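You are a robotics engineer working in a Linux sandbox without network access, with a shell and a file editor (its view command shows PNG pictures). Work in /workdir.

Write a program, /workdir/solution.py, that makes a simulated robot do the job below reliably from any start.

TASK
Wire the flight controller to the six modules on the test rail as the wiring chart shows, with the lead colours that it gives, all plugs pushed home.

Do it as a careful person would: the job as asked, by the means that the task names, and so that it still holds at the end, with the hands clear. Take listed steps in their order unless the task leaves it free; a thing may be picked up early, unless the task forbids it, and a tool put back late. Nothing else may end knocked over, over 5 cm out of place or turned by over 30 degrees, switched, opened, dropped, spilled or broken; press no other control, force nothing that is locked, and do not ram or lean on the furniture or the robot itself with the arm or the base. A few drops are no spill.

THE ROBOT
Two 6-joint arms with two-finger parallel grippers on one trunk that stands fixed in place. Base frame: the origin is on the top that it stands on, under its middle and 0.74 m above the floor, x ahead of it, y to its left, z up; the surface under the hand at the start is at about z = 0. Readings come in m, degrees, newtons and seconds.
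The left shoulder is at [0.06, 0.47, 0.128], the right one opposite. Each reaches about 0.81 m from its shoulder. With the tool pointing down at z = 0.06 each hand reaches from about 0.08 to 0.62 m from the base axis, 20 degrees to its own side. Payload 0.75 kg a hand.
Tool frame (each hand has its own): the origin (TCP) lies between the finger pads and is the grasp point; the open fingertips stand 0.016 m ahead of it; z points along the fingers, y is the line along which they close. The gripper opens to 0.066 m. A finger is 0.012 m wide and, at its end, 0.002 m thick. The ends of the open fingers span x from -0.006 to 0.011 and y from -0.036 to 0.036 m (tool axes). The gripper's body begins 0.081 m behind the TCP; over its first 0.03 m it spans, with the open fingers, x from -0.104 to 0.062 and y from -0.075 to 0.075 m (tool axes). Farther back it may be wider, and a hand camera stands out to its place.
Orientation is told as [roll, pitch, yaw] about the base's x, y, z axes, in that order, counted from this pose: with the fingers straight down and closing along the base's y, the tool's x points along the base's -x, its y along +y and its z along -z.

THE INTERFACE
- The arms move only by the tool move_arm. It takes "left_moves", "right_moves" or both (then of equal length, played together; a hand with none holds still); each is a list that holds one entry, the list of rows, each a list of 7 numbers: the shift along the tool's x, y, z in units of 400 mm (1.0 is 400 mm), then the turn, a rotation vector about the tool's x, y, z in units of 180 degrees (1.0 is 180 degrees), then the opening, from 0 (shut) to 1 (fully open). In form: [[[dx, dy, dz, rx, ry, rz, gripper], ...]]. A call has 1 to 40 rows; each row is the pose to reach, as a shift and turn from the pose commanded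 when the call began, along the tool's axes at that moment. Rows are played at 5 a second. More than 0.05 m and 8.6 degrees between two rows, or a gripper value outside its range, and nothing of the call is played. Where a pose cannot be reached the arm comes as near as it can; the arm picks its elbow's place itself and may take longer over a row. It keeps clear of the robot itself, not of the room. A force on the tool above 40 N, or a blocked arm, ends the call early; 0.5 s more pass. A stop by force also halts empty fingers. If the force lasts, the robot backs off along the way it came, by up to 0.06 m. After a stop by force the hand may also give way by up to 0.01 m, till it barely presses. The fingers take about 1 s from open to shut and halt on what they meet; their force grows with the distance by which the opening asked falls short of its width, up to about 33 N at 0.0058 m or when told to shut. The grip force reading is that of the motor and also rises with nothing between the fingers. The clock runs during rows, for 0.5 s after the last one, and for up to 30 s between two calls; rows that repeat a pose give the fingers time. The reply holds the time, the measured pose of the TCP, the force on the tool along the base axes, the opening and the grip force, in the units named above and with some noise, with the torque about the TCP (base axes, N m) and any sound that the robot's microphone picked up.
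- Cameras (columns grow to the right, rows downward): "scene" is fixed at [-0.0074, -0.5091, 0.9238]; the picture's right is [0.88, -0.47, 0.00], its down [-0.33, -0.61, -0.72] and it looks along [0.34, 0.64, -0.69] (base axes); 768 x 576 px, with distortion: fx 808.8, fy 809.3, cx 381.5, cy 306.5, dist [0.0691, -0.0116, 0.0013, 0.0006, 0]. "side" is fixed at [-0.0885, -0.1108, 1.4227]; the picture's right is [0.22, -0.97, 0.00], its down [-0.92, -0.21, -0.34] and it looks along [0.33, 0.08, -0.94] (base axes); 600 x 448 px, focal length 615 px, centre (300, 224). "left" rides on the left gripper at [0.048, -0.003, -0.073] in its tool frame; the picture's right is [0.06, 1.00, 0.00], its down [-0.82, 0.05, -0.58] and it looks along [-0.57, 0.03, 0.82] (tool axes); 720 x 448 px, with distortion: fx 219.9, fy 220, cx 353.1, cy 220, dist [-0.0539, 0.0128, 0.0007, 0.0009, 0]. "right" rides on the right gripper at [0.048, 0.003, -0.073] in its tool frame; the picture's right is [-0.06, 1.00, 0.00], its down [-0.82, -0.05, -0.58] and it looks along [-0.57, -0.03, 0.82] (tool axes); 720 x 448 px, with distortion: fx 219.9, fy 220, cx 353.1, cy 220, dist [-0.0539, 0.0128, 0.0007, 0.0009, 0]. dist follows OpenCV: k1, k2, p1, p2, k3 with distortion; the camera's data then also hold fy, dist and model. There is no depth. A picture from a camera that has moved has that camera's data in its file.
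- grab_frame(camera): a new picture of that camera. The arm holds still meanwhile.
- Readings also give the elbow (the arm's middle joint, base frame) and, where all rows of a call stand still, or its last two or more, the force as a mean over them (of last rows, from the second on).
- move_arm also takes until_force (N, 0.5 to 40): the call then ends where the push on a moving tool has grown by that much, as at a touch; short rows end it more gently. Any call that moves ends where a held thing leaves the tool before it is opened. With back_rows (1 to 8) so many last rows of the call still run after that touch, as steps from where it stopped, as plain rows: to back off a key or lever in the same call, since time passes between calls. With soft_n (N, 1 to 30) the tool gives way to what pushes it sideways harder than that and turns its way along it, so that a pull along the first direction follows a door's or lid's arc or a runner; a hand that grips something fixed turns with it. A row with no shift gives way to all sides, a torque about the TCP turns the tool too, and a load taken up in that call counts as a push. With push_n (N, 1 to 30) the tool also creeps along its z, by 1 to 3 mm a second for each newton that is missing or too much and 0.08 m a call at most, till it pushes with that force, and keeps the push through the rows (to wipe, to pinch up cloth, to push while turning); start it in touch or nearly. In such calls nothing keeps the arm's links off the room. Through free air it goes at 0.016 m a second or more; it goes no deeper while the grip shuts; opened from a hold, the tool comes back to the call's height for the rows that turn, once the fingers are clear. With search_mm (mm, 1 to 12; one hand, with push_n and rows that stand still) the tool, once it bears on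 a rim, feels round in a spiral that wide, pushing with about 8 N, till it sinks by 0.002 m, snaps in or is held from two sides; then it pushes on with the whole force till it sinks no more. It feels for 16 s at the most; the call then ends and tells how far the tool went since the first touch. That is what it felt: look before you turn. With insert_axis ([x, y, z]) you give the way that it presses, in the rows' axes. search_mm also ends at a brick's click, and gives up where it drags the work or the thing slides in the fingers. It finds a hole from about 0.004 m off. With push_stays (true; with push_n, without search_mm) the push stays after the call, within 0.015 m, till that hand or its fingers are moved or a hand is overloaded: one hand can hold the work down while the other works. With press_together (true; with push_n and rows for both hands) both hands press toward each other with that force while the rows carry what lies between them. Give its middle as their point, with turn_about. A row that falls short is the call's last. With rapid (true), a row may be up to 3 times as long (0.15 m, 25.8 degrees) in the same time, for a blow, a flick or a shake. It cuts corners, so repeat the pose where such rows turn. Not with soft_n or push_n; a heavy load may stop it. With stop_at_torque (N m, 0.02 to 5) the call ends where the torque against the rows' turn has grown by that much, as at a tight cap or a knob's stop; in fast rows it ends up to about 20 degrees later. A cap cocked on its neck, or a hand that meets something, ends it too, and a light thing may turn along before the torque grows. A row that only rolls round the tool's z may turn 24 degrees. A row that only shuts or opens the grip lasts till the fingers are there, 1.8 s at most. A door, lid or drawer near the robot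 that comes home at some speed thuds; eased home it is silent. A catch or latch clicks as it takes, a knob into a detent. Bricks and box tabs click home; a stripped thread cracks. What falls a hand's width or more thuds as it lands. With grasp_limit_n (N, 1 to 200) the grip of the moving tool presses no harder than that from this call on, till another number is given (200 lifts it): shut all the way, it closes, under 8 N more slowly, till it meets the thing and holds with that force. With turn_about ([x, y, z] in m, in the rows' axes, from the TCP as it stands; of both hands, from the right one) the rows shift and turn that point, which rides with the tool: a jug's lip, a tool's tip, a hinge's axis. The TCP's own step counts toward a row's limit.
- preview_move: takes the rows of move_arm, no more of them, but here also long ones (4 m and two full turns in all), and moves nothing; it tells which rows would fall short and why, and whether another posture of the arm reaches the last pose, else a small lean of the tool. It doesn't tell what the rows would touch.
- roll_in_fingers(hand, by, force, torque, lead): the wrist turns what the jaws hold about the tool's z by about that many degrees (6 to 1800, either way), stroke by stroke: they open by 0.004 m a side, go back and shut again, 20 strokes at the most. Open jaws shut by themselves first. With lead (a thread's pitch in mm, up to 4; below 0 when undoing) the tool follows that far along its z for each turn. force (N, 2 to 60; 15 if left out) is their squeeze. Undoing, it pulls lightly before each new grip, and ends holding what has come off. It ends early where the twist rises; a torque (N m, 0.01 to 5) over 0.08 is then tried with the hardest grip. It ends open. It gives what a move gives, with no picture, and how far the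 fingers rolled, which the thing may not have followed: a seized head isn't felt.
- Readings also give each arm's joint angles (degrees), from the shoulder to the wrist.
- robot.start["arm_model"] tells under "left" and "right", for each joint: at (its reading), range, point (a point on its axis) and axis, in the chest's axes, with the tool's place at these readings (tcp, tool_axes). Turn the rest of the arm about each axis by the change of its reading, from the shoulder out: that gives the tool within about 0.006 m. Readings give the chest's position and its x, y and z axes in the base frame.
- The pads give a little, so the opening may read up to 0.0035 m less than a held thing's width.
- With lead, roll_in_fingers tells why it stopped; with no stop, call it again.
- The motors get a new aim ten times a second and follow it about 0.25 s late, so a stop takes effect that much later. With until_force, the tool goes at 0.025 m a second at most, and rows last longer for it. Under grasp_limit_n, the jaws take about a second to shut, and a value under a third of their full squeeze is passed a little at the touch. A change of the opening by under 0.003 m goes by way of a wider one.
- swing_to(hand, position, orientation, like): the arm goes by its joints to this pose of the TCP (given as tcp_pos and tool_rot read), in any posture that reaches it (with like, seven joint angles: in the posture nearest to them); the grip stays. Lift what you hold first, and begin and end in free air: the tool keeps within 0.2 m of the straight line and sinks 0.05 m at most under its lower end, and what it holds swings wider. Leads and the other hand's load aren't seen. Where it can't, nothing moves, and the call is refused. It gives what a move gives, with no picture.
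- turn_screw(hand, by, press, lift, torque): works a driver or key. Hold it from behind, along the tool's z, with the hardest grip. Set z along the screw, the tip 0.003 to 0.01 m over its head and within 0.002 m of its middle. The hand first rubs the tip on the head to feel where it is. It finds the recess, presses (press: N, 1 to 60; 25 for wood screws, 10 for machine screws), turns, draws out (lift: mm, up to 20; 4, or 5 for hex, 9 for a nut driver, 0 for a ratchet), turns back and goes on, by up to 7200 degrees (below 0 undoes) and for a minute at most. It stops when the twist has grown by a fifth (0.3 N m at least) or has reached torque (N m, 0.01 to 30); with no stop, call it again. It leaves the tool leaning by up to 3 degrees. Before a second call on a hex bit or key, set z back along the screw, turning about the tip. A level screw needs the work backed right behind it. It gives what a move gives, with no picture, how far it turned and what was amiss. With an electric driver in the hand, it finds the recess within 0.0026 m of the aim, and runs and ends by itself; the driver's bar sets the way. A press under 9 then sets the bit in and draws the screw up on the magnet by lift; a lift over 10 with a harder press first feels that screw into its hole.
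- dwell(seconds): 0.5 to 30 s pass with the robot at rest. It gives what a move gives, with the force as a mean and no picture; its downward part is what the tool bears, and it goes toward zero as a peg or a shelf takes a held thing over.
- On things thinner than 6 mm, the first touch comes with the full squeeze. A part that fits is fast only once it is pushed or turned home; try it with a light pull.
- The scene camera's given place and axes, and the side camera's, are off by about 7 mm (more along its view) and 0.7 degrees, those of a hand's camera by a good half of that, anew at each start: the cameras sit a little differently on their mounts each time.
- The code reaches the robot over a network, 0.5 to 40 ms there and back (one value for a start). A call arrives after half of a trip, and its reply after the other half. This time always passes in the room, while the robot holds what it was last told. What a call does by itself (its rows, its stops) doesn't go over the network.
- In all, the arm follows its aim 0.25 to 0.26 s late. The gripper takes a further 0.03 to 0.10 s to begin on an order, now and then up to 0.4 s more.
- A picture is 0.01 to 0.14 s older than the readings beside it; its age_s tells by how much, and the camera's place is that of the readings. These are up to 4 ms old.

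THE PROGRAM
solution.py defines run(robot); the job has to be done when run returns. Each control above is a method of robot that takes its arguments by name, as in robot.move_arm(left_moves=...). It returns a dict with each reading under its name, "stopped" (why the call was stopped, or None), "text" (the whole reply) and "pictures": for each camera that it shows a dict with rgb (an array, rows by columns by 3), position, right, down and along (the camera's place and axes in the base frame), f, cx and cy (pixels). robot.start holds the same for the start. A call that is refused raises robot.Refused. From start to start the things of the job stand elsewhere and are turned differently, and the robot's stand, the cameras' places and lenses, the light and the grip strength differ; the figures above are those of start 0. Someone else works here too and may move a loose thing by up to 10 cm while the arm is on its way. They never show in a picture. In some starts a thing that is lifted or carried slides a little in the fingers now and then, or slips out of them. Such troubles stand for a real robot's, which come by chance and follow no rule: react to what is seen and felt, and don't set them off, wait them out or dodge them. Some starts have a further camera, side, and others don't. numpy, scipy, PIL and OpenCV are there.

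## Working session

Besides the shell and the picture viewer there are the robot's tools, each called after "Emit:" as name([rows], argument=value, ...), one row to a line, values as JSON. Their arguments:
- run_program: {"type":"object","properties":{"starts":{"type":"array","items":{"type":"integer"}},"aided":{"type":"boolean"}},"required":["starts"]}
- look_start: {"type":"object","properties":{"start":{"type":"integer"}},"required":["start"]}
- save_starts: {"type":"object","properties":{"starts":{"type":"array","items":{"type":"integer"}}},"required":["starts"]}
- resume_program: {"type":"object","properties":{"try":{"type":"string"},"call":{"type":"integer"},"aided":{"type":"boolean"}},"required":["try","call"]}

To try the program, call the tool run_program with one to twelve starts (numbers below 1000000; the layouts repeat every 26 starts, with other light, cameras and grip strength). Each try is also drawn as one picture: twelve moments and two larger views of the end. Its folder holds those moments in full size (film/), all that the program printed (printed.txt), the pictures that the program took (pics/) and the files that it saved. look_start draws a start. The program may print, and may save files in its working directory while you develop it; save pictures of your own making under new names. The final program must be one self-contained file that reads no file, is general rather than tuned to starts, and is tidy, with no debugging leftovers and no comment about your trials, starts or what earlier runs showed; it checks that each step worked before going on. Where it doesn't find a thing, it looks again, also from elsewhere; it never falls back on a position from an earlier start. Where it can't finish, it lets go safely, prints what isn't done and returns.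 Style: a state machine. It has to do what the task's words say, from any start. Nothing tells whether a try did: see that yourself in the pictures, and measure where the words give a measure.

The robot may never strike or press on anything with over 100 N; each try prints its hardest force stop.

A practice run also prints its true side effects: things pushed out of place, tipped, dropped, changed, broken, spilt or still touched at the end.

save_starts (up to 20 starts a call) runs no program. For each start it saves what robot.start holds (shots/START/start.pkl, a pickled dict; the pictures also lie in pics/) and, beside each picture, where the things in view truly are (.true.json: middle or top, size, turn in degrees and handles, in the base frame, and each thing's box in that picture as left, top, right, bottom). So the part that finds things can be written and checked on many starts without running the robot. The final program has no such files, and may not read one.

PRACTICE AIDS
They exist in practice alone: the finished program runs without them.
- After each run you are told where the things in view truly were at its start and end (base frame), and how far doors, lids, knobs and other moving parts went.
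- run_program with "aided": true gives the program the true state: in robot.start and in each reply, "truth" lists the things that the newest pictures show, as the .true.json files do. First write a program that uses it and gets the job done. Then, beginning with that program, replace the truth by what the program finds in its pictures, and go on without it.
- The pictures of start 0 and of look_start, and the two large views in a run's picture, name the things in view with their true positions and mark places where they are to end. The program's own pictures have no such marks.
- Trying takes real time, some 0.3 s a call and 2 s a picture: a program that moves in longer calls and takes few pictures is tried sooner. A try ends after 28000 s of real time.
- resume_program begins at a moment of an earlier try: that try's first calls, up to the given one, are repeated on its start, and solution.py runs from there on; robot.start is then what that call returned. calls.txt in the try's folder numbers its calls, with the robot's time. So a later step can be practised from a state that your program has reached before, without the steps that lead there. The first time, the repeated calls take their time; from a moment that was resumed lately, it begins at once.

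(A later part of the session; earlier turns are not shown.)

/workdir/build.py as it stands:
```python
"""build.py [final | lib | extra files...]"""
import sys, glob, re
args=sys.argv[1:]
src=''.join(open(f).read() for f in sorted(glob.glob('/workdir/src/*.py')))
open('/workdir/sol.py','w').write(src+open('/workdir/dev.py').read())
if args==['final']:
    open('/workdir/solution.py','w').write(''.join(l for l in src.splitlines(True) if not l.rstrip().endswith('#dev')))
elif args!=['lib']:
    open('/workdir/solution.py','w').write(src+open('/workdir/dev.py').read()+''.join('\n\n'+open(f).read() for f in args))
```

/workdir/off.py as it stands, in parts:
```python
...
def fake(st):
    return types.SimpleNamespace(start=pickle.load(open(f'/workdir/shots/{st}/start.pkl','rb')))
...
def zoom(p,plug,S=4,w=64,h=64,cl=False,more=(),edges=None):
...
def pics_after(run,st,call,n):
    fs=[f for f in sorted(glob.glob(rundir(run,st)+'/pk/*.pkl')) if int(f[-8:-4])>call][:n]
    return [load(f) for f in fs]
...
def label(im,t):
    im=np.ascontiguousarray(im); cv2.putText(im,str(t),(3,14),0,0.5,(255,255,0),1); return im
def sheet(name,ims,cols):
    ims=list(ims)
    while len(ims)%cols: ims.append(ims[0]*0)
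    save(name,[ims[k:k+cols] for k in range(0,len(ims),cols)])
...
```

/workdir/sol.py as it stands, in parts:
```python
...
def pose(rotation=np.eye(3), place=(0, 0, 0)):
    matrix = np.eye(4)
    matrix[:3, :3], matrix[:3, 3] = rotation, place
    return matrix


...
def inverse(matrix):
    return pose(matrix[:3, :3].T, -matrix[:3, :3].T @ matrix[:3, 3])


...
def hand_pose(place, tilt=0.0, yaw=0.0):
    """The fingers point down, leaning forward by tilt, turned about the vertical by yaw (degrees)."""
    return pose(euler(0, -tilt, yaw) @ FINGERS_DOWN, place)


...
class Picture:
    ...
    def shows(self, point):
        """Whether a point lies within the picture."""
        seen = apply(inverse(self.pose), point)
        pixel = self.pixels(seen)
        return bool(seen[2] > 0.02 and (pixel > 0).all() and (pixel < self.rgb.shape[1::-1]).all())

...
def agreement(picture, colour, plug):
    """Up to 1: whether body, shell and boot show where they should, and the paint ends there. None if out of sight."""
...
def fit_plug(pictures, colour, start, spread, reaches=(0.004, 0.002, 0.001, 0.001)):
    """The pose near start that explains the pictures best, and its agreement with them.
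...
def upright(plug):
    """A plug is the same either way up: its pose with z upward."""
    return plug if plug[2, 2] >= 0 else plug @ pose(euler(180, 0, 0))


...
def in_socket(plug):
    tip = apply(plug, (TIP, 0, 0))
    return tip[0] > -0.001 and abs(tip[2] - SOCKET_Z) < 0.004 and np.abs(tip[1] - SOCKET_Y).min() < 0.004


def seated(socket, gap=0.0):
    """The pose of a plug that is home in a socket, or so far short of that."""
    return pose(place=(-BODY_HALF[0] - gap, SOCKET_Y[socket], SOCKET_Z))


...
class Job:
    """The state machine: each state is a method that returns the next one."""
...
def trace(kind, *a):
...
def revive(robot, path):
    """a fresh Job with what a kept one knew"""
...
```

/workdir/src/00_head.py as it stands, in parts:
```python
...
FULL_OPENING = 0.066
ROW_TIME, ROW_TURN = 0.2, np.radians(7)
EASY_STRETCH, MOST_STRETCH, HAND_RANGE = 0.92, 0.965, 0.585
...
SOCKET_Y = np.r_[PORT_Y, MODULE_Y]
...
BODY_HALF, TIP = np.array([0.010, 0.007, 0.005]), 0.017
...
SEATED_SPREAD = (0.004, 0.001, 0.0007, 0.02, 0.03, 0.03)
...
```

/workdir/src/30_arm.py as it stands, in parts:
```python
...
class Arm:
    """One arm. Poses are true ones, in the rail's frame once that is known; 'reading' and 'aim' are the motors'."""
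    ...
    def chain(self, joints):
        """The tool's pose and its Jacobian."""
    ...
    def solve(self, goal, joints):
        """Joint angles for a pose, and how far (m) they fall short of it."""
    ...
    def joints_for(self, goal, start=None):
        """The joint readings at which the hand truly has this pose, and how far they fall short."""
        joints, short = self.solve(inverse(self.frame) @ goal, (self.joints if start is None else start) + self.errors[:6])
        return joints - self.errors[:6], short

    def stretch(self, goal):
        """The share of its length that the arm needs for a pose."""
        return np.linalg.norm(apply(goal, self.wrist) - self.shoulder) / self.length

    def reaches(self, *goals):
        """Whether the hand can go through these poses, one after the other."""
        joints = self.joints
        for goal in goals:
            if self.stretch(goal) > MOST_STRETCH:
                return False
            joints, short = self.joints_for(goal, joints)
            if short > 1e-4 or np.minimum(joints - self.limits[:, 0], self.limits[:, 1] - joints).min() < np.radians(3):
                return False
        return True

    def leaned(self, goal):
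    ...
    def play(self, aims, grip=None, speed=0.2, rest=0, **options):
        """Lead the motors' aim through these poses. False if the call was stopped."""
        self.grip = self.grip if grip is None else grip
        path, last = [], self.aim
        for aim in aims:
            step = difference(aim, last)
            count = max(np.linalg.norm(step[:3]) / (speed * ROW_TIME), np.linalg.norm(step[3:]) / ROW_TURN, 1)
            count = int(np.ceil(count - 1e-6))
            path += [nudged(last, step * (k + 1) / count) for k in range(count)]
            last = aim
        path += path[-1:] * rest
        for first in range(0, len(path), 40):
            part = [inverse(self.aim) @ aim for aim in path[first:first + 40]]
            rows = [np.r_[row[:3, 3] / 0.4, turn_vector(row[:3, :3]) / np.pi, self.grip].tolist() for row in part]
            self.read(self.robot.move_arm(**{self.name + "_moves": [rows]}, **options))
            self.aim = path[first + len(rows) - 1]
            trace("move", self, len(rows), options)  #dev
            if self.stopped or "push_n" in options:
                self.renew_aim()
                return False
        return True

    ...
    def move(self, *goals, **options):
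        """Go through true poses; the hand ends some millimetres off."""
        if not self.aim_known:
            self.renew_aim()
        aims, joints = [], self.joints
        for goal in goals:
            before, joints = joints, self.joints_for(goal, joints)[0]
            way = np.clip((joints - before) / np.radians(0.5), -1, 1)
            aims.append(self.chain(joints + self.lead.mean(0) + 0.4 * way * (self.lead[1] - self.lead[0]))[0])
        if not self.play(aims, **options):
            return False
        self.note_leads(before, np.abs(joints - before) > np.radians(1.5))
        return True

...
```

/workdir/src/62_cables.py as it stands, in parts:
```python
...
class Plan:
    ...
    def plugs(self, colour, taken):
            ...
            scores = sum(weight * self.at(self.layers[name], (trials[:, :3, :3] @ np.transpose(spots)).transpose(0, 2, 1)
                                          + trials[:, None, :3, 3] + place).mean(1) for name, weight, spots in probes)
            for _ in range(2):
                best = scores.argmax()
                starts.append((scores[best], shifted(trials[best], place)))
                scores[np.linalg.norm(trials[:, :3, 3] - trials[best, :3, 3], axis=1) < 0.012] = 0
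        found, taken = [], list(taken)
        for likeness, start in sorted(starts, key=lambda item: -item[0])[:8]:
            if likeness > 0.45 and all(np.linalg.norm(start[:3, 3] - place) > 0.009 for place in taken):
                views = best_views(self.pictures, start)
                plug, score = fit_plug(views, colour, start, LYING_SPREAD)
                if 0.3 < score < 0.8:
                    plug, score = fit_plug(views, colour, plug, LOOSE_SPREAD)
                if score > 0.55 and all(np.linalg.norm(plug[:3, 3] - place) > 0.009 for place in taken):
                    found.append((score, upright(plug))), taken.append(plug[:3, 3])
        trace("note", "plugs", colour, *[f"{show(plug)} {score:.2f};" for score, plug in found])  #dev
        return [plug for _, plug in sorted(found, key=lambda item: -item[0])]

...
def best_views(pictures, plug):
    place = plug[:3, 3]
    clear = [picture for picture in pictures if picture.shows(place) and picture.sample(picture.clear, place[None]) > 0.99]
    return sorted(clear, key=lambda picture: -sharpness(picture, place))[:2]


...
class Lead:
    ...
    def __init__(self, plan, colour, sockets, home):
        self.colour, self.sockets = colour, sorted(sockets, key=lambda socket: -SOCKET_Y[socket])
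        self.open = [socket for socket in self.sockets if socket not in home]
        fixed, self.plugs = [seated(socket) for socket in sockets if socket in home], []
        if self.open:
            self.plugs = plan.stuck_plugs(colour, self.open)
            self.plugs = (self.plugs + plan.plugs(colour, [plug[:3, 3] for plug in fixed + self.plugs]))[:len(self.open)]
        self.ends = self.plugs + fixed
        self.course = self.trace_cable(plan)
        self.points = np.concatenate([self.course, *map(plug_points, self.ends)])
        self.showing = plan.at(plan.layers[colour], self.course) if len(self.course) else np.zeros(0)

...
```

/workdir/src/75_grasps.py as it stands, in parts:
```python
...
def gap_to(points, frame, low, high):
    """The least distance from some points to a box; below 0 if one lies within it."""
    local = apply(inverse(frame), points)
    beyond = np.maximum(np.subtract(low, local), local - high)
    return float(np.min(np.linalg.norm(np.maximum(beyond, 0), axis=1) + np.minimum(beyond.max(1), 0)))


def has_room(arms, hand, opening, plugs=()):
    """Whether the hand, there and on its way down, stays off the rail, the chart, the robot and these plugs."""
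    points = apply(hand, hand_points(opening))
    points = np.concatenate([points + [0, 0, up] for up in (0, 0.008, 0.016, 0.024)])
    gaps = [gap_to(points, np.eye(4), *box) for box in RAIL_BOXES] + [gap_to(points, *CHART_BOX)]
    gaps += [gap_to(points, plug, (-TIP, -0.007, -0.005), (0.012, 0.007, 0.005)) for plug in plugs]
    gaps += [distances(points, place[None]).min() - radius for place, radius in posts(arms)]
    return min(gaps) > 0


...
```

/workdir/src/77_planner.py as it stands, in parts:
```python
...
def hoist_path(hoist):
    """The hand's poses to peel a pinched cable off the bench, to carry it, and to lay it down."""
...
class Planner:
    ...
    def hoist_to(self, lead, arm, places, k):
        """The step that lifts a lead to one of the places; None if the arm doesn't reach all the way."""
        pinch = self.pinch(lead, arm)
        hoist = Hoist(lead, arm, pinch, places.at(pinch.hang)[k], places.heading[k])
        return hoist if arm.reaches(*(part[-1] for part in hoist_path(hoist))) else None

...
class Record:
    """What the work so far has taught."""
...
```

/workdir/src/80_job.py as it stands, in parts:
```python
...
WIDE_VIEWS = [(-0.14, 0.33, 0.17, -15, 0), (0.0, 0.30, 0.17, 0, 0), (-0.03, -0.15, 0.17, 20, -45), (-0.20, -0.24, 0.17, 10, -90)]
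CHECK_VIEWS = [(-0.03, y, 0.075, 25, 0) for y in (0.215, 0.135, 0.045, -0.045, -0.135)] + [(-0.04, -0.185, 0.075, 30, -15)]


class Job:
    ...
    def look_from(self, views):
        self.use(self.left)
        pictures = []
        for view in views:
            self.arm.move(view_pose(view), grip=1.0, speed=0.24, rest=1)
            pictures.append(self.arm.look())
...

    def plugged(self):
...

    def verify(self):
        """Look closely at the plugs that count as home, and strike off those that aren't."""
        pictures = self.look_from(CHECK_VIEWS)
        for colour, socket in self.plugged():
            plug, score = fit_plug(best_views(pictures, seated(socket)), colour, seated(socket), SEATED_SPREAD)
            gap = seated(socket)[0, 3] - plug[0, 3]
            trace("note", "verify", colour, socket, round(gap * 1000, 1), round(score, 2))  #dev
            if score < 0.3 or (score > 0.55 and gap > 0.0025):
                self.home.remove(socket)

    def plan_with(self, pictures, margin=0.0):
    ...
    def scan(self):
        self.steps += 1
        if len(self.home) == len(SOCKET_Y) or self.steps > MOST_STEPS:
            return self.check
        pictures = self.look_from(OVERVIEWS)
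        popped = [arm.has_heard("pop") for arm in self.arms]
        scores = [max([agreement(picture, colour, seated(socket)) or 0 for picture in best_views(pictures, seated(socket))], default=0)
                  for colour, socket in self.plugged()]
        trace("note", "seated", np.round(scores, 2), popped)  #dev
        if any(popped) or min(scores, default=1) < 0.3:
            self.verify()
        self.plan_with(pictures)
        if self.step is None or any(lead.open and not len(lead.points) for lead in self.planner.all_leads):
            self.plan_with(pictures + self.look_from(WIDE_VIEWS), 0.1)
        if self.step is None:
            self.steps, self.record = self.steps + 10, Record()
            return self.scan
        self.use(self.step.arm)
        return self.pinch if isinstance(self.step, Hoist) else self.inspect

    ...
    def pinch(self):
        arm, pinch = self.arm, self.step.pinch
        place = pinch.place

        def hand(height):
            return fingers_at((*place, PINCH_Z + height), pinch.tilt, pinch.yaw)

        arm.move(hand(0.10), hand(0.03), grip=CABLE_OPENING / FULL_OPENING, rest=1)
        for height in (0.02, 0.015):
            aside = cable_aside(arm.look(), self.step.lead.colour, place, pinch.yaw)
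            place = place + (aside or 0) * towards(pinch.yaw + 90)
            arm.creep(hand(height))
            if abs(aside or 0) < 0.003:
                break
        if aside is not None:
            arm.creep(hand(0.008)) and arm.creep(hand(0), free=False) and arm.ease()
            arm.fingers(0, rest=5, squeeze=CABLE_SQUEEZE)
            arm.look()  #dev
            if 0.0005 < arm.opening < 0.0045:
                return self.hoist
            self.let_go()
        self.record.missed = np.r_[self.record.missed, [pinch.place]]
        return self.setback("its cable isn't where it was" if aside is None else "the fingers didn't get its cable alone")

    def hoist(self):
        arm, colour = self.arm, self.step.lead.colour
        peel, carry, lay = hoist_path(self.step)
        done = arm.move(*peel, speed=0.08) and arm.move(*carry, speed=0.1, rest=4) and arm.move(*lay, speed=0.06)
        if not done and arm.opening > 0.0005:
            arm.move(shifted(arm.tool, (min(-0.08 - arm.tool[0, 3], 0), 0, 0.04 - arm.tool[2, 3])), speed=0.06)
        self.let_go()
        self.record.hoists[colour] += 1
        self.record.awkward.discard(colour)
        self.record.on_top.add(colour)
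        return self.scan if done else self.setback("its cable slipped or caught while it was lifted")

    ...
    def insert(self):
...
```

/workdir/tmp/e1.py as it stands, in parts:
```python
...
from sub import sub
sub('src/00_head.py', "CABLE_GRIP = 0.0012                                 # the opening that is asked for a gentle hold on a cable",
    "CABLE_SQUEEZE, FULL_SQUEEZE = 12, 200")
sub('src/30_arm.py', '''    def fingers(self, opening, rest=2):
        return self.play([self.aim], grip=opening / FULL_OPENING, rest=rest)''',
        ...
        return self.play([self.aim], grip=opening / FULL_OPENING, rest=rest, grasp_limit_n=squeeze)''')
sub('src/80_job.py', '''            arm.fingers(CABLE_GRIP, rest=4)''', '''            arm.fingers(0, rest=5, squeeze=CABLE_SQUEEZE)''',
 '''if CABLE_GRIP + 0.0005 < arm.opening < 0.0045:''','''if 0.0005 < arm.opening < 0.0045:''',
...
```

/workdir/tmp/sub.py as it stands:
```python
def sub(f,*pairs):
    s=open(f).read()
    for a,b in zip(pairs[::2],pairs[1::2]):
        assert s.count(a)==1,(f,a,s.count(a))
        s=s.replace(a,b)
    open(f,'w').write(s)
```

View /workdir/tmp/a.png

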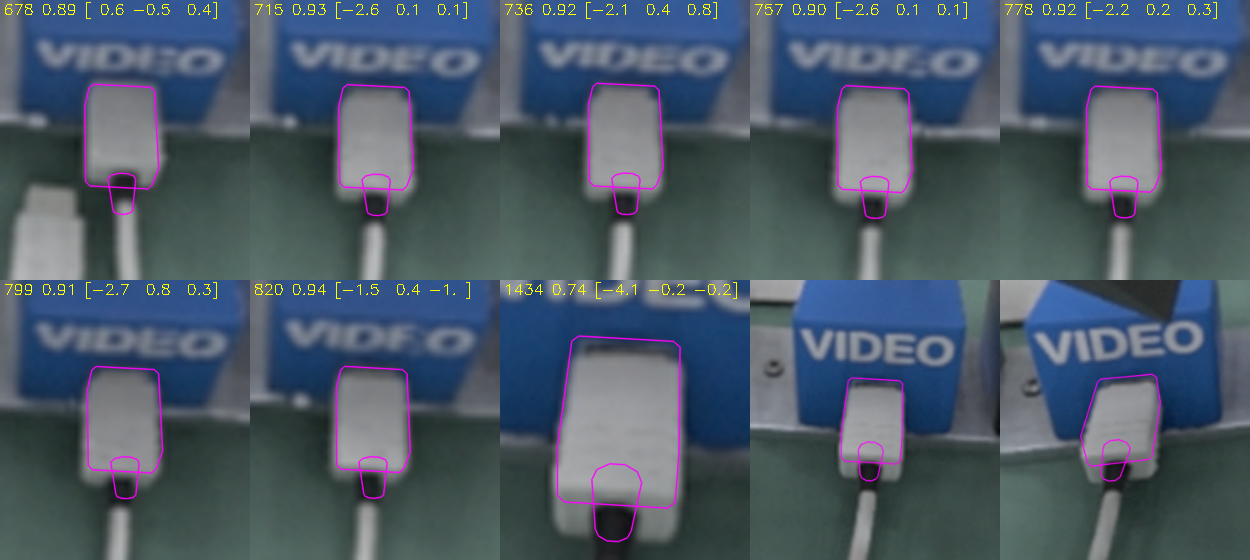

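```bash
cd /workdir && awk '/# step white: take white 0/,/== align/' runs/020_start30/log.txt | grep -v " pic \|# plugs\|# course" | head -24 | cut -c1-200; cat > tmp/v1.py <<'EOF'
from off import *
ims=[label(zoom(p,seated(9),S=2,w=200,h=200),k) for k,p in enumerate(pics_after(20,30,689,4))]
sheet('a',ims,4)
EOF
./py tmp/v1.py
```

```text
# step white: take white 0 l 20  [[-34, -121], [-10, 73]]
== inspect call 689 t 2137
690 mv l n10 [ -51.2 -118.2   82.1] [ -0.3 -20.   -2.4] e[ 0.3 -1.4  4.9] F[ 1.  -0.3  3.7] op24.7 sq0.1  
# near [ -35.5 -120.8    6.4] [ 0.8  1.6 -2.8] 0.98; [ -34.6 -121.     4.6] [60.4  2.4 -3.3] 0.93;
692 mv l n4 [ -40.7 -121.7   44.7] [ -0.1 -19.9  -2.8] e[ 3.7 -0.1  5.7] F[-0.4  0.   2.4] op24.7 sq0.0  
# close [ -35.2 -120.7    5.6] [ 0.6  1.2 -2.9] 0.98
# over 0.0
# beside 0
== grasp call 693 t 2152
694 mv l n2 [ -40.4 -120.5   37.4] [  0.2 -20.1  -3. ] e[ 3.  -0.   3.6] F[ 0.2 -0.6  3. ] op24.7 sq0.1  
695 mv l n2 [ -40.2 -120.9   31.7] [  0.  -20.2  -2.9] e[ 2.4 -0.4  2.8] F[0.1 0.  3.6] op24.7 sq0.1  
696 mv l n2 [ -39.8 -121.7   26.7] [ -0.2 -20.2  -2.9] e[1.6 0.1 1. ] F[ 1.4 -0.7  4.8] op24.6 sq0.1  
697 mv l n2 [ -39.5 -121.4   22.3] [ -0.3 -20.4  -2.9] e[1.5 0.5 0.1] F[ 0.9 -1.   5.4] op24.6 sq0.0  
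698 mv l n2 [ -38.4 -122.1   20.8] [ -0.1 -20.2  -3. ] e[ 3.  -2.1  4.7] F[-6.5  6.3  3. ] op24.4 sq0.1  
699 mv l n2 [ -39.4 -121.    21.2] [  0.1 -20.1  -3.1] e[ 1.9 -0.5 11.5] F[ 4.8 -6.6  3.2] op24.7 sq0.1  
700 mv l n5 [ -40.6 -119.9   19.4] [  0.1 -20.   -3.2] e[ 3.1 -1.6 13.3] F[ 4.6 -5.   2.4] op12.7 sq33.0  
701 mv l n4 [ -43.  -119.1   54.9] [  0.6 -19.1  -3.5] e[ 4.6 -3.7 24. ] F[ 0.5 -0.6 -3.1] op12.7 sq33.1  
# held [-0.3  0.5 15.1] [ 179.8  -21.3 -179.9] 0.89
== carry call 702 t 2175
703 mv l n11 [-58.   73.1  36.2] [  0.1 -21.    0.3] e[ 2.1 -0.4  2.2] F[-0.5  0.1  3. ] op12.7 sq33.2  
704 mv l n3 [-49.1  72.2  35. ] [  0.4 -21.5  -0.2] e[ 6.6 -2.4  6.8] F[-3.8  2.9  0.5] op12.7 sq32.5  
# held [-0.2  0.5 15.6] [ 179.8  -20.5 -179.9] 0.93
== align call 705 t 2187
```

View /workdir/tmp/a.png

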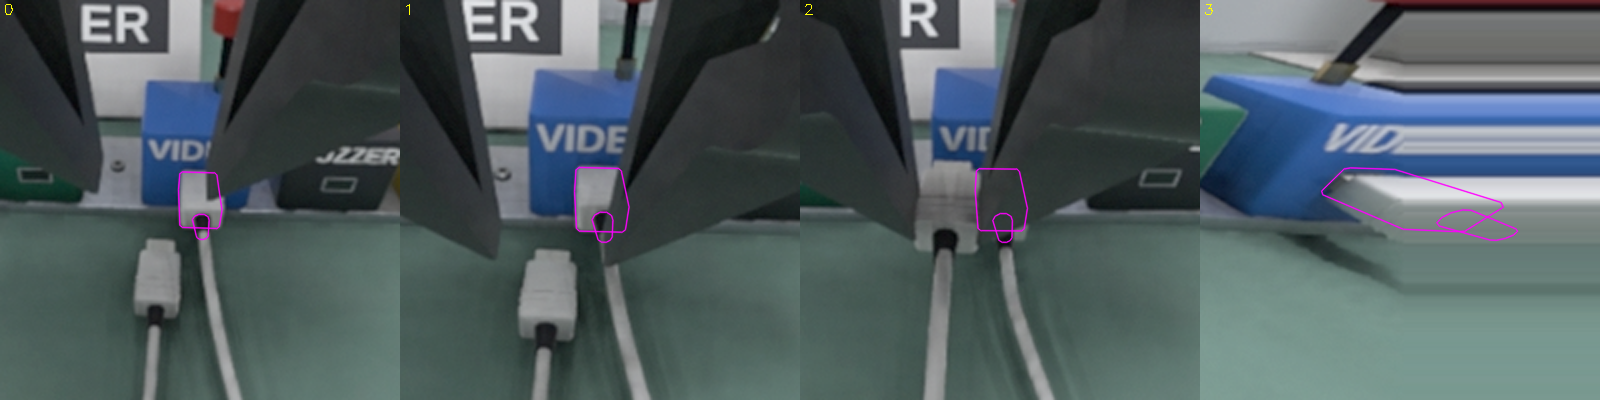

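```bash
cd /workdir && grep " mv " runs/020_start71/log.txt | awk -F'e\\[' '{split($2,a,/[] ]+/); m=0; for(i=1;i<=4;i++){v=a[i]+0; if(v<0)v=-v; if(v>m)m=v}; if(m>36) print}' | cut -c1-220; cat src/70_survey.py; cat src/50_rail.py | head -40; python3 tl.py 20 71 | tail -22 | cut -c1-150
```

```text
1043 mv l n14 [ -98.6 -186.9  258.9] [  28.8   -6.6 -134.2] e[-51.8 177.9  16.2] F[-0.1  1.   0.8] op0.1 sq21.3  stopped in row 1 (left hand): the held thing left the tool


# --------------------------------------------------------------------------- finding the rail

# Views as (x, y, z, tilt, yaw): the first ones in the base frame, high over the bench; the near ones at the rail.
REST = {"left": (0.28, 0.47, 0.22, 0, 0), "right": (0.30, -0.36, 0.22, 0, 0)}
FIRST_VIEWS = {
    "left": [(0.36, 0.40, 0.22, 15, -20), (0.30, 0.32, 0.16, 25, 0), (0.40, 0.30, 0.22, 0, 0), (0.41, 0.17, 0.22, 10, 0),
             (0.38, 0.08, 0.20, 10, 0), (0.41, 0.20, 0.15, 10, 0), (0.30, 0.20, 0.24, 35, 0), (0.24, 0.25, 0.15, 20, 10)],
    "right": [(0.36, -0.20, 0.25, 15, 30), (0.30, -0.10, 0.18, 25, 15), (0.41, -0.10, 0.15, 15, 0),
              (0.33, -0.03, 0.19, 10, -10), (0.38, 0.02, 0.14, 25, 35), (0.32, 0.07, 0.15, 30, 45),
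              (0.33, -0.02, 0.22, 35, 35)]}
NEAR_VIEWS = {
    "left": [(-0.10, 0.005, 0.10, 35, 30), (-0.06, -0.115, 0.14, 20, 25), (-0.03, -0.175, 0.075, 25, 0),
             (-0.03, -0.095, 0.075, 25, 0), (-0.03, 0.005, 0.075, 25, 0), (-0.10, 0.085, 0.10, 35, -30),
             (-0.03, 0.105, 0.075, 25, 0), (-0.03, 0.195, 0.075, 25, 0), (-0.04, 0.185, 0.12, 25, -15)],
    "right": [(-0.06, -0.13, 0.09, 25, 30), (-0.04, -0.17, 0.075, 25, 10), (-0.03, -0.215, 0.075, 25, 0),
              (-0.10, -0.235, 0.09, 35, -25), (-0.03, -0.275, 0.075, 25, 0), (-0.06, -0.30, 0.09, 30, 30)]}


def view_pose(view):
    return hand_pose(view[:3], *view[3:])


def take_views(arm, views):
    for view in views:
        if arm.reaches(view_pose(view)) and arm.move(view_pose(view), rest=1):
            arm.survey.append(arm.look())
        else:  #dev
            trace("note", "view missed", view)  #dev


def find_rail(arm):
    """Look over the bench, calibrate the arm and tie its frame to the rail. True if that worked."""
    set_frame(arm, np.eye(4))
    count = len(arm.survey)
    take_views(arm, FIRST_VIEWS[arm.name])
    if not calibrate(arm):
        return False
    score, rail = max((spot_controller(picture) for picture in arm.survey[max(count, len(arm.survey) - 3):]), key=lambda found: found[0])
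    trace("note", "controller", score, rail[:3, 3])  #dev
    if score < 0.55:
        return False
    set_frame(arm, inverse(rail))
    take_views(arm, NEAR_VIEWS[arm.name])
    if not (calibrate(arm) and fit_rail(arm)):
        return False
    learn_colours(arm)
    return True


# --------------------------------------------------------------------------- the rail

def on_rail(points, margin=0.0):
    return (points[..., 0] > -margin) & (points[..., 0] < RAIL_DEPTH + margin) & (np.abs(points[..., 1]) < RAIL_END + margin)


def paleness(picture):
    return picture.rgb.min(2).astype(np.float32)


def socket_pattern(size, margin):
    """A socket's dark mouth in its pale rim, at so many metres a pixel."""
    half = np.ceil((SOCKET_RIM / 2 + margin) / size).astype(int)
    y, z = np.meshgrid(*[np.abs(np.arange(-n, n + 1)) * size for n in half])

    def inside(extent):
        return np.clip((extent[0] / 2 - y) / size + 0.5, 0, 1) * np.clip((extent[1] / 2 - z) / size + 0.5, 0, 1)

    pattern = 0.25 + 0.75 * inside(SOCKET_RIM) - 0.85 * inside(SOCKET_MOUTH)
    return cv2.GaussianBlur(pattern.astype(np.float32), (0, 0), 0.0005 / size, borderType=cv2.BORDER_REPLICATE)


def spot_controller(picture):
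    """The best match to the controller's row of numbered sockets: its score, and the rail's frame in the arm's."""
    size, best = 0.001, (0.0, None)
    face = np.full((31, 175), 0.25, np.float32)
    socket = socket_pattern(size, 0.001)
    rows, columns = np.array(socket.shape) // 2
    for number, y in enumerate(PORT_Y, 1):
        column = int(round(87 - y / size))
        face[23 - rows:24 + rows, column - columns:column + columns + 1] = socket
        digit = np.zeros((31 * 4, 175 * 4), np.uint8)
        cv2.putText(digit, str(number), (4 * column - 20, 58), cv2.FONT_HERSHEY_SIMPLEX, 2.0, 255, 7)
        face += cv2.resize(digit, face.shape[::-1], interpolation=cv2.INTER_AREA) / np.float32(255)
    face = cv2.GaussianBlur(face, (0, 0), 0.8)
    pale, (x0, y0, _) = paleness(picture), picture.pose[:3, 3]
    for yaw in (-9, -6, -3, 0, 3, 6, 9):
        for ahead in np.arange(0.06, 0.34, 0.005):
1199/3402s (white: lift white l yaw -6 to -15 @-286,-96 -335,44 -125,-12) a-0.001,1.0 op1.3/31 !!bad cable alone
1220/3439s (red: lift white l yaw -65 to 0 @-325,-69 -442,50 -225,50) a0.0,1.0 op0.9/31 !!bad cable alone
1241/3480s (red: lift white l yaw -77 to 0 @-331,-54 -452,50 -225,50) a0.0005,0.98 op1.1/31 !!bad cable alone
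1262/3521s (red: lift white l yaw 1 to 60 @-268,-101 -415,76 -300,275) a-0.0005,1.0 op1.1/31 !!bad cable alone
1283/3561s (red: lift white l yaw 0 to 60 @-249,-103 -415,76 -300,275) a0.0,1.0 op1.3/32 !!bad cable alone
1304/3603s (red: lift white l yaw -79 to 60 @-334,-14 -415,76 -300,275) a0.002,1.0 op0.8/31 !!bad cable alone
1325/3641s (red: lift white l yaw -89 to 60 @-341,30 -415,76 -300,275) a0.007,0.99 a0.0,0.96 op0.1/28 !!bad cable alone
1348/3681s (red: lift white l yaw -15 to 60 @-196,-112 -415,76 -300,275) a0.0005,1.0 op0.6/30 !!bad cable alone
1369/3718s (red: lift white l yaw -5 to 60 @-234,-103 -415,76 -300,275) a-0.001,1.0 op1.0/31 !!bad cable alone
1390/3758s (red: lift white l yaw -53 to 0 @-318,-84 -427,50 -225,50) a0.0005,0.98 op1.0/31 !!bad cable alone
1411/3801s (red: lift white l yaw -39 to 0 @-307,-96 -422,50 -225,50) a0.0,1.0 op1.0/31 !!bad cable alone
1432/3849s (red: lift white l yaw -19 to 60 @-180,-117 -415,76 -300,275) a-0.0005,1.0 op1.1/31 !!bad cable alone
1453/3892s (red: lift white l yaw -121 to 60 @-336,48 -415,76 -300,275) a0.008,1.0 a0.0,0.99 op0.0/30 !!bad cable alone
1476/3940s (red: lift white l yaw -80 to 60 @-338,2 -415,76 -300,275) a0.0035,1.0 a0.0,1.0 op0.7/31 !!bad cable alone
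1499/3992s (red: lift white l yaw -12 to 0 @-289,-103 -442,50 -225,50) a0.0,1.0 op1.4/31 !!bad cable alone
1520/4046s (red: lift white l yaw -19 to 60 @-166,-122 -415,76 -300,275) a0.0,1.0 op0.8/31 !!bad cable alone
1541/4093s (red: lift white l yaw -5 to 60 @-268,-104 -415,76 -300,275) a0.0,0.98 op1.2/31 !!bad cable alone
1562/4141s (red: lift white l yaw -80 to 60 @-330,-53 -415,76 -300,275) a0.001,1.0 op1.0/31 !!bad cable alone
1583/4187s (red: lift white l yaw -79 to 60 @-335,-13 -415,76 -300,275) a0.0025,1.0 op0.7/31 !!bad cable alone
1604/4228s (red: lift white l yaw -3 to 60 @-249,-104 -415,76 -300,275) a-0.0005,0.99 op1.1/31 !!bad cable alone
1625/4266s (red: lift white l yaw -34 to 0 @-306,-95 -422,50 -225,50) a0.0,1.0 op1.1/31 !!bad cable alone
1646/4309s check finish
```

```bash
cd /workdir && cat > tmp/e2.py <<'EOF'
import sys; sys.path.insert(0,'/workdir/tmp')
from sub import sub
sub('src/30_arm.py',
'''        joints, short = self.solve(inverse(self.frame) @ goal, (self.joints if start is None else start) + self.errors[:6])
        return joints - self.errors[:6], short
''',
'''        goal, start = inverse(self.frame) @ goal, (self.joints if start is None else start) + self.errors[:6]
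        joints, short = self.solve(goal, start)
        if joints[5] in self.limits[5]:             # the wrist has to roll the other way round
            joints, short = min((joints, short), self.solve(goal, joints * [1, 1, 1, 1, 1, -1]), key=lambda way: way[1])
        return joints - self.errors[:6], short
''',
'''        """Whether the hand can go through these poses, one after the other."""
        joints = self.joints
        for goal in goals:
            if self.stretch(goal) > MOST_STRETCH:
                return False
            joints, short = self.joints_for(goal, joints)
            if short > 1e-4 or np.minimum(joints - self.limits[:, 0], self.limits[:, 1] - joints).min() < np.radians(3):
                return False
        return True
''',
'''        """Whether the hand can go through these poses, one after the other, without unwinding its wrist between them."""
        joints = None
        for goal in goals:
            if self.stretch(goal) > MOST_STRETCH:
                return False
            before, (joints, short) = joints, self.joints_for(goal, joints)
            if short > 1e-4 or np.minimum(joints - self.limits[:, 0], self.limits[:, 1] - joints).min() < np.radians(3):
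                return False
            if before is not None and abs(joints[5] - before[5]) > np.pi:
                return False
        return True
''',
'''            if self.stopped or "push_n" in options:
''',
'''            if self.stopped or "push_n" in options or np.linalg.norm((self.aim - self.reading)[:3, 3]) > MOST_LAG:
''',
'''            way = np.clip((joints - before) / np.radians(0.5), -1, 1)
            aims.append(self.chain(joints + self.lead.mean(0) + 0.4 * way * (self.lead[1] - self.lead[0]))[0])
''',
'''            way = np.clip((joints - before) / np.radians(0.5), -1, 1)
            aim = self.chain(joints + self.lead.mean(0) + 0.4 * way * (self.lead[1] - self.lead[0]))[0]
            if abs(joints[5] - before[5]) > np.radians(120):
                aims.append(pose(self.chain((before + joints) / 2)[0][:3, :3], (aim + [self.aim, *aims][-1])[:3, 3] / 2))
            aims.append(aim)
''')
sub('src/00_head.py', "ROW_TIME, ROW_TURN = 0.2, np.radians(7)", "ROW_TIME, ROW_TURN, MOST_LAG = 0.2, np.radians(7), 0.06")
sub('src/77_planner.py',
'''        return hoist if arm.reaches(*(part[-1] for part in hoist_path(hoist))) else None''',
'''        peel, carry, lay = hoist_path(hoist)
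        return hoist if arm.reaches(peel[-1], *carry, lay[-1]) else None''')
sub('src/75_grasps.py',
'''    """Whether the hand, there and on its way down, stays off the rail, the chart, the robot and these plugs."""''',
'''    """Whether the hand, there and on its way down, stays off the rail, the chart, the robot and these plugs.

    The cable of a plug in a socket is off the bench for some way: a finger on it would draw the plug."""''',
'''    gaps += [gap_to(points, plug, (-TIP, -0.007, -0.005), (0.012, 0.007, 0.005)) for plug in plugs]''',
'''    gaps += [gap_to(points, plug, (-0.06 if in_socket(plug) else -TIP, -0.007, -0.005), (0.012, 0.007, 0.005)) for plug in plugs]''')
sub('src/62_cables.py',
'''            if likeness > 0.45 and all(np.linalg.norm(start[:3, 3] - place) > 0.009 for place in taken):''',
'''            if likeness > 0.45 and all(np.linalg.norm(start[:2, 3] - place) > 0.009 for place in taken):''',
'''                if score > 0.55 and all(np.linalg.norm(plug[:3, 3] - place) > 0.009 for place in taken):
                    found.append((score, upright(plug))), taken.append(plug[:3, 3])''',
'''                if score > 0.55 and all(np.linalg.norm(plug[:2, 3] - place) > 0.009 for place in taken):
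                    found.append((score, upright(plug)))
                    taken.append(plug[:2, 3])''',
'''[plug[:3, 3] for plug in fixed + self.plugs]''','''[plug[:2, 3] for plug in fixed + self.plugs]''')
sub('src/80_job.py',
'''CHECK_VIEWS = [(-0.03, y, 0.075, 25, 0) for y in (0.215, 0.135, 0.045, -0.045, -0.135)] + [(-0.04, -0.185, 0.075, 30, -15)]
''',
'''CHECK_VIEWS = [(-0.03, y, 0.075, 25, 0) if y > -0.15 else (-0.04, -0.185, 0.075, 30, -15) for y in SOCKET_Y]
''',
'''    def verify(self):
        """Look closely at the plugs that count as home, and strike off those that aren't."""
        pictures = self.look_from(CHECK_VIEWS)
        for colour, socket in self.plugged():
            plug, score = fit_plug(best_views(pictures, seated(socket)), colour, seated(socket), SEATED_SPREAD)
            gap = seated(socket)[0, 3] - plug[0, 3]
            trace("note", "verify", colour, socket, round(gap * 1000, 1), round(score, 2))  #dev
            if score < 0.3 or (score > 0.55 and gap > 0.0025):
                self.home.remove(socket)
''',
'''    def verify(self, plugs):
        """Look closely at these plugs, which count as home, and strike off those that aren't."""
        plugs = sorted(plugs, key=lambda plug: -SOCKET_Y[plug[1]])
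        pictures = self.look_from(dict.fromkeys(CHECK_VIEWS[socket] for _, socket in plugs))
        for colour, socket in plugs:
            views = [picture for picture in pictures if picture.shows(seated(socket)[:3, 3]) and agreement(picture, colour, seated(socket)) is not None]
            plug, score = fit_plug(best_views(views, seated(socket)), colour, seated(socket), SEATED_SPREAD)
            gap = seated(socket)[0, 3] - plug[0, 3]
            trace("note", "verify", colour, socket, len(views), round(gap * 1000, 1), round(score, 2))  #dev
            if views and (score < 0.3 or (score > 0.55 and gap > 0.0018)):
                print(f"{colour} lead: a plug is no longer home")
                self.home.remove(socket)
''',
'''        if any(popped) or min(scores, default=1) < 0.3:
            self.verify()
''',
'''        self.verify([plug for plug, score in zip(self.plugged(), scores) if score < 0.3 or any(popped)])
''',
'''        self.verify()
        return self.finish if''','''        self.verify(self.plugged())
        return self.finish if''',
'''if 0.0005 < arm.opening < 0.0045:''','''if 0.001 < arm.opening < 0.004:''',
'''if not done and arm.opening > 0.0005:''','''if not done and arm.opening > 0.001:''')
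EOF
python3 tmp/e2.py && cat > tmp/x1.py <<'EOF'


def run(robot):
    job = revive(robot, '/workdir/runs/020_start30/state/1434_scan.pkl')
    job.record = Record()
    job.verify(job.plugged())
    state, n = job.scan, 0
    while state and n < 3:
        n += state.__name__ == 'scan'
        trace("state", job, state.__name__)
        state = state()
    job.verify(job.plugged())
EOF
ls runs/020_start30/state | tail -3; python3 build.py tmp/x1.py; ./py -c "
from off import *
a=Arm(fake(0),'left'); a.joints=np.radians([53,20,99,1,63,-160.]); 
for yaw in (0,90,150,-150):
    j,s=a.joints_for(hand_pose((0.35,0.3,0.16),-15,yaw)); print(yaw,np.degrees(j).round(),s)
"
```

```text
1410_scan.pkl
1434_check.pkl
1434_scan.pkl
0 [26.  6. 97.  7. 90. 26.] 3.4164867696919316e-07
90 [ 22.  -7. 112.  15.  69. 107.] 1.6811755109664052e-08
150 [  30.  -12.  118.   -0.   59. -175.] 0.015871352596151543
-150 [  39.   -7.  112.  -15.   70. -107.] 2.1526098843338212e-07
```

```bash
cd /workdir && cat > tmp/x1.py <<'EOF'


def run(robot):
    if robot.start["time_s"] < 1:
        job = Job(robot)
        return job.run(job.survey)
    job = revive(robot, '/workdir/runs/020_start30/state/0715_scan.pkl')
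    job.record = Record()
    job.verify(job.plugged())
    state, n = job.scan, 0
    while state and n < 2:
        n += state.__name__ == 'scan'
        trace("state", job, state.__name__)
        state = state()
    job.verify(job.plugged())
EOF
python3 build.py tmp/x1.py
```

```text
(no output)
```

Emit:
resume_program(try="020_start30", call=715, aided=true)

```text
start 30: the program ran to its end; ended at 1142 s after 76 calls; force stops 0; side effects: none; picture: runs/022_start30/film.png
truly, at the start (base frame, m): blue signal lead middle [0.274, 0.227, 0.003]; blue signal plug middle [0.364, 0.278, 0.005], turned -72.0 degrees; blue signal plug middle [0.378, 0.236, 0.005], turned -72.0 degrees; yellow signal lead middle [0.282, -0.062, 0.002]; yellow signal plug middle [0.362, 0.003, 0.005], turned -64.0 degrees; yellow signal plug middle [0.382, -0.034, 0.005], turned -62.0 degrees; green signal lead middle [0.311, 0.429, 0.002]; green signal plug middle [0.415, 0.439, 0.005], turned -97.0 degrees; green signal plug middle [0.409, 0.395, 0.005], turned -97.0 degrees; white signal lead middle [0.338, 0.035, 0.002]; white signal plug middle [0.436, 0.07, 0.005], turned -82.0 degrees; white signal plug middle [0.442, 0.027, 0.005], turned -82.0 degrees; orange signal lead middle [0.341, 0.335, 0.002]; orange signal plug middle [0.445, 0.328, 0.005], turned -106.0 degrees; orange signal plug middle [0.432, 0.285, 0.005], turned -106.0 degrees; red signal lead middle [0.331, 0.202, 0.002]
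truly, at the end (base frame, m): blue signal lead middle [0.303, 0.185, 0.004]; blue signal plug middle [0.363, 0.279, 0.005], turned -46.0 degrees; blue signal plug middle [0.405, 0.211, 0.005], turned -55.0 degrees; yellow signal lead middle [0.367, 0.312, 0.01]; yellow signal plug middle [0.462, 0.382, 0.021], turned -90.0 degrees; yellow signal plug middle [0.462, 0.235, 0.022], turned -90.0 degrees; green signal lead middle [0.075, 0.267, 0.003]; green signal plug middle [0.194, 0.339, 0.005], turned -64.0 degrees; green signal plug middle [0.144, 0.207, 0.005], turned -90.0 degrees; white signal lead middle [0.375, 0.161, 0.013]; white signal plug middle [0.462, 0.264, 0.022], turned -90.0 degrees; white signal plug middle [0.462, 0.057, 0.022], turned -90.0 degrees; orange signal lead middle [0.157, 0.138, 0.002]; orange signal plug middle [0.263, 0.148, 0.005], turned -102.0 degrees; orange signal plug middle [0.251, 0.093, 0.005], turned -96.0 degrees; red signal lead middle [0.151, 0.092, 0.004]
blue lead: a plug is no longer home
blue lead: a plug is no longer home
white lead: a plug is no longer home
```

```bash
cd /workdir; grep -v " pic \|# plugs\|# course" runs/022_start30/log.txt | cut -c1-260 | head -90
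```

```text
1 mv l n0 [-24.6  74.4  57.2] [  1.  -19.1  -0.1] e[ 1.  -0.4  1.6] F[ 0.  -0.2  2.1] op21.6 sq0.1 {'swing': 1} 
2 mv l n2 [-26.3  75.5 100.8] [  1.6 -18.2  -0.3] e[ 3.6 -2.8 17.2] F[ 1.7  0.3 -4.6] op21.6 sq0.1  
3 mv l n5 [-32.2 245.7  74.9] [  0.  -24.9   0.4] e[ 2.9 -0.   7.8] F[ 5.4 -1.2 -1.6] op65.2 sq0.0  
5 mv l n3 [-30.2 189.5  74.5] [  0.1 -24.9  -0.1] e[ 4.5 -1.7  5.3] F[-4.4  2.3 -0.6] op65.2 sq0.1  
7 mv l n4 [-31.3  72.4  73.3] [  0.1 -24.9  -0.4] e[ 4.7 -2.8  7.1] F[-3.8  3.  -0.6] op65.2 sq0.1  
9 mv l n2 [-29.7  43.4  74.9] [ -0.3 -24.9   0.1] e[ 3.5 -2.7  6.9] F[-3.5  4.   0.4] op65.2 sq0.1  
11 mv l n3 [-31.6 -44.5  73.4] [  0.  -24.6   0.1] e[ 3.8 -2.2  8.8] F[-3.9  4.2  0.1] op65.2 sq0.0  
13 mv l n3 [ -33.6 -135.6   73.7] [ -0.2 -24.5  -0.2] e[ 5.  -2.3  9.9] F[-4.1  6.3 -0.2] op65.2 sq0.1  
# verify blue 6 4 0.0 0.0
# verify yellow 7 5 0.4 0.93
# verify white 0 6 -0.1 0.9
# verify yellow 1 6 -0.0 0.92
# verify blue 4 4 0.0 0.0
# verify white 9 4 0.7 -0.08
== scan call 14 t 1521
15 mv l n2 [ -34.7 -136.2  102.3] [  0.1 -23.7  -0.3] e[ 4.1 -1.2 24.9] F[ 0.3 -1.9 -3. ] op65.2 sq0.0  
16 mv l n8 [-52.7 192.1 160.3] [-0.3 15.4  0.3] e[ 1.9 -1.3 11.5] F[-0.9  0.1 -2.6] op65.2 sq0.1  
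18 mv l n8 [ -70.2 -104.   152.4] [-0.7  2.6 -0.2] e[3.4 0.9 7.4] F[-5.7  6.6 -3.6] op65.2 sq0.1  
20 mv l n4 [-169.5 -149.8  161.5] [-0.  14.8 -0.1] e[ 0.8 -0.6  6.8] F[-4.2  6.5 -2.6] op65.2 sq0.0  
22 mv l n4 [-250.   -41.4  169.4] [ 0.2 24.8  0. ] e[0.1 1.2 9.7] F[ 4.8 -4.8  0.6] op65.2 sq0.1  
24 mv l n5 [-149.7  110.4  170.4] [-0.1 20.3  0.1] e[-0.9  1.3  7.7] F[ 4.6 -2.   0. ] op65.2 sq0.0  
# seated [0.81 0.81 0.89] [False, False]
# step white: take white 9 l 20  [[-21, -127], [-10, -135]]
== inspect call 25 t 1546
26 mv l n11 [ -36.4 -112.2   78.6] [ -0.2 -19.8 -37.6] e[ 1.7 -2.6 13.9] F[ 4.5 -4.2 -0.5] op23.9 sq0.1  
# near [ -21.9 -126.     5.8] [ -0.2   1.  -38.2] 0.97; [ -22.  -125.8    7.3] [ 73.2  -2.5 -38.4] 0.76;
28 mv l n4 [ -26.6 -123.1   44.8] [ -0.2 -20.  -38.1] e[ 5.6 -3.2  9.7] F[-5.6  4.8  0.8] op23.9 sq0.0  
# close [ -21.9 -126.1    5.4] [ -0.3   1.2 -38.3] 0.98
# over 0.0
# beside 0
== grasp call 29 t 1557
30 mv l n3 [ -25.2 -124.    38.5] [ -0.1 -20.3 -38.3] e[ 2.4 -0.1  3.6] F[ 0.6 -1.   2.1] op23.9 sq0.0  
31 mv l n2 [ -25.1 -122.5   31.1] [  0.1 -20.2 -38.5] e[ 2.1 -1.1  3.5] F[-0.1 -0.5  1.7] op23.9 sq0.1  
32 mv l n2 [ -24.4 -122.8   24.5] [  0.2 -19.9 -38.5] e[ 1.5 -1.   3.8] F[-0.7 -0.8  2. ] op23.9 sq0.0  
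33 mv l n1 [ -24.9 -122.    19.6] [  0.  -19.8 -38. ] e[ 1.  -1.4  4. ] F[ 0.4 -0.6  2.2] op23.9 sq0.0  
34 mv l n1 [ -25.2 -122.1   18. ] [  0.  -19.9 -38.1] e[ 1.1 -2.   5.3] F[-1.2  0.7  1.5] op23.9 sq0.0  
35 mv l n3 [ -24.7 -122.6   18.3] [ -0.  -20.1 -38.1] e[ 1.8 -2.7 15.3] F[ 3.8 -3.8 -0.3] op23.9 sq0.1  
36 mv l n5 [ -25.1 -122.5   18.3] [ -0.  -20.  -38.1] e[ 2.2 -2.8 15.3] F[ 2.  -1.4  0.3] op12.8 sq32.8 {'grasp_limit_n': 200} 
37 mv l n4 [ -27.4 -120.5   53. ] [  0.1 -18.9 -38.2] e[ 4.  -4.3 26.1] F[ 0.6 -0.7 -3.7] op12.8 sq32.8  
# held [ 0.8  0.7 13.6] [ 179.9  -21.4 -180. ] 0.93
== carry call 38 t 1576
39 mv l n8 [ -56.  -137.9   39. ] [ -0.6 -21.3  -0.1] e[2.7 0.3 3.6] F[ 0.3 -1.2  1.4] op12.9 sq33.0  
40 mv l n2 [ -48.9 -135.2   34.1] [ -0.2 -21.3   1. ] e[ 4.3 -2.7  7.9] F[-4.1  5.  -0.2] op12.9 sq32.6  
# held [ 0.4  0.6 13.8] [ 179.8  -21.5 -179.7] 0.95
== align call 41 t 1589
42 mv l n2 [ -40.3 -135.1   33.5] [  0.1 -21.4   0.2] e[ 3.8 -2.5  8.9] F[-3.5  6.   0.2] op12.8 sq32.9  
43 mv l n1 [ -37.  -135.6   33.6] [  0.  -21.1   0.1] e[ 3.8 -2.8  8.8] F[-5.   6.  -0.8] op12.8 sq33.5  
44 mv l n1 [ -32.8 -134.9   33.9] [ -0.2 -21.1   0.4] e[ 4.1 -3.3  8.9] F[-5.2  6.2  1.3] op12.8 sq33.3  
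45 mv l n1 [ -28.9 -135.4   34.3] [ -0.4 -21.2   0.7] e[ 3.9 -3.3  8.6] F[-4.4  6.2  0.2] op12.8 sq32.7  
46 mv l n1 [ -26.2 -136.5   34.2] [ -0.2 -21.4   0.6] e[ 4.9 -2.1  8.6] F[-5.3  7.2 -0.4] op12.8 sq33.6  
# tip [-4.5 -0.8  0.2]
47 mv l n3 [ -48.1 -135.    31.7] [  0.  -21.2   0.4] e[ 2.5 -3.5 21.3] F[ 6.3 -7.7 -2. ] op12.8 sq33.4  
48 mv l n3 [ -40.2 -135.5   35.9] [ -0.4 -21.9   1.4] e[ 4.1 -2.2  7.7] F[-4.2  6.2  0.5] op12.8 sq32.8  
49 mv l n1 [ -35.3 -134.3   33.7] [  0.2 -21.5   0.2] e[ 3.2 -3.4  8.6] F[-4.6  6.3  0.4] op12.8 sq32.6  
50 mv l n1 [ -31.8 -135.7   34.2] [  0.2 -21.5   0.2] e[ 3.5 -2.5  8.6] F[-5.   6.2  0.4] op12.8 sq33.2  
51 mv l n1 [ -27.9 -135.7   34.7] [  0.2 -21.5   0.2] e[ 3.3 -2.3  8.3] F[-4.5  6.4 -0.5] op12.8 sq33.6  
52 mv l n1 [ -24.7 -135.1   34.8] [  0.2 -21.5   0.2] e[ 3.4 -2.4  8. ] F[-5.5  6.3 -0.6] op12.8 sq33.3  
# tip [-3.   0.6  0.7]
== insert call 52 t 1619
53 mv l n1 [ -22.9 -136.1   34.7] [ -0.4 -21.3   0.2] e[ 5.8 -1.6  7.8] F[-6.3  7.   1.3] op12.8 sq33.1  
# touch [-1.3 -0.7  0.6]
54 mv l n2 [ -14.8 -136.3   34.6] [  0.7 -19.3  -0.6] e[-2.4 -1.3  7.8] F[ 0.1 -0.3  0.5] op12.8 sq33.3 {'push_n': 15, 'search_mm': 3} the left tool went since the first touch: [0.0069, 0.0008, 0.0001] | heard: snap | stopped in row 2 (left hand): it sank and 
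55 mv l n0 [ -14.8 -136.4   34.5] [  0.7 -19.3  -0.6] e[0.  0.1 0.1] F[-1.4  1.4  7.1] op12.8 sq33.3 {'swing': 1} 
# in 9 left 20 [ 6.4 -0.9 -0.3] True
56 mv l n4 [ -14.8 -136.3   34.7] [  0.7 -19.3  -0.6] e[ 0.   0.  -0.1] F[ 0.2 -0.2 -0.3] op21.6 sq0.0 {'grasp_limit_n': 200} 
57 mv l n5 [ -22.4 -134.4   54. ] [  0.8 -18.7  -0.2] e[ 0.9 -4.  24.3] F[ 2.1 -3.1 -2.7] op21.6 sq0.1  
== scan call 57 t 1637
58 mv l n2 [ -23.2 -132.9  105.7] [  1.  -18.6  -0.2] e[ 2.2 -2.2 25.7] F[ 0.5 -1.  -2.7] op21.6 sq0.1  
59 mv l n8 [-49.  191.  161.4] [-0.3 14.8  0. ] e[-2.  -0.2 12.2] F[ 5.3 -1.6 -1.3] op65.8 sq0.1  
61 mv l n8 [ -72.  -101.5  151.3] [-0.3  2.4  0.1] e[ 4.  -0.8  9. ] F[-6.6  6.1 -2.9] op65.8 sq0.0  
63 mv l n4 [-169.3 -148.3  159.7] [ 0.3 14.7 -0.2] e[ 1.1 -1.9  8.9] F[-4.6  7.3 -2.6] op65.8 sq0.0  
65 mv l n4 [-251.1  -39.1  171.1] [ 0.1 25.1  0. ] e[ 0.7 -0.7 10.5] F[ 4.3 -5.   0.2] op65.8 sq0.1  
67 mv l n5 [-149.5  111.   170.8] [ 0.  20.2  0.1] e[-1.   0.3  8.3] F[ 4.8 -3.  -0.3] op65.8 sq0.1  
# seated [0.79 0.89 0.8  0.88] [False, False]
# options
# options red 9.5 Hoist blue; red 6.6 Hoist red; green 35.2 Hoist blue; green 6.5 Hoist green; blue 33.1 Hoist orange; blue 5.8 Hoist green; orange 8.5 Hoist red; orange 4.0 Hoist orange;
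# step orange: lift orange l yaw -115 to 30 [[-382, -34], [-258, -286], [-87, -187]]
69 mv l n8 [-29.  189.2  83.9] [ -0.3 -25.8   0.3] e[1.4 0.3 1.1] F[1.3 0.7 3.3] op65.8 sq0.2  
71 mv l n4 [-30.6  73.5  72.5] [  0.3 -24.7   0.2] e[ 5.1 -2.2  5.4] F[-4.2  4.1  0.8] op65.8 sq0.0  
73 mv l n2 [-29.7  43.7  74.3] [  0.3 -24.6  -0.2] e[ 4.1 -2.2  5.4] F[-4.2  3.  -0.2] op65.8 sq0.1  
75 mv l n5 [ -31.9 -137.    72.6] [  0.1 -25.1  -0.2] e[ 4.2 -0.8  7.8] F[-4.4  5.9  0.3] op65.8 sq0.0  
# verify yellow 7 3 -0.1 0.94
# verify white 0 4 -1.0 0.92
# verify yellow 1 4 -0.9 0.92
# verify white 9 3 -0.7 0.89
```

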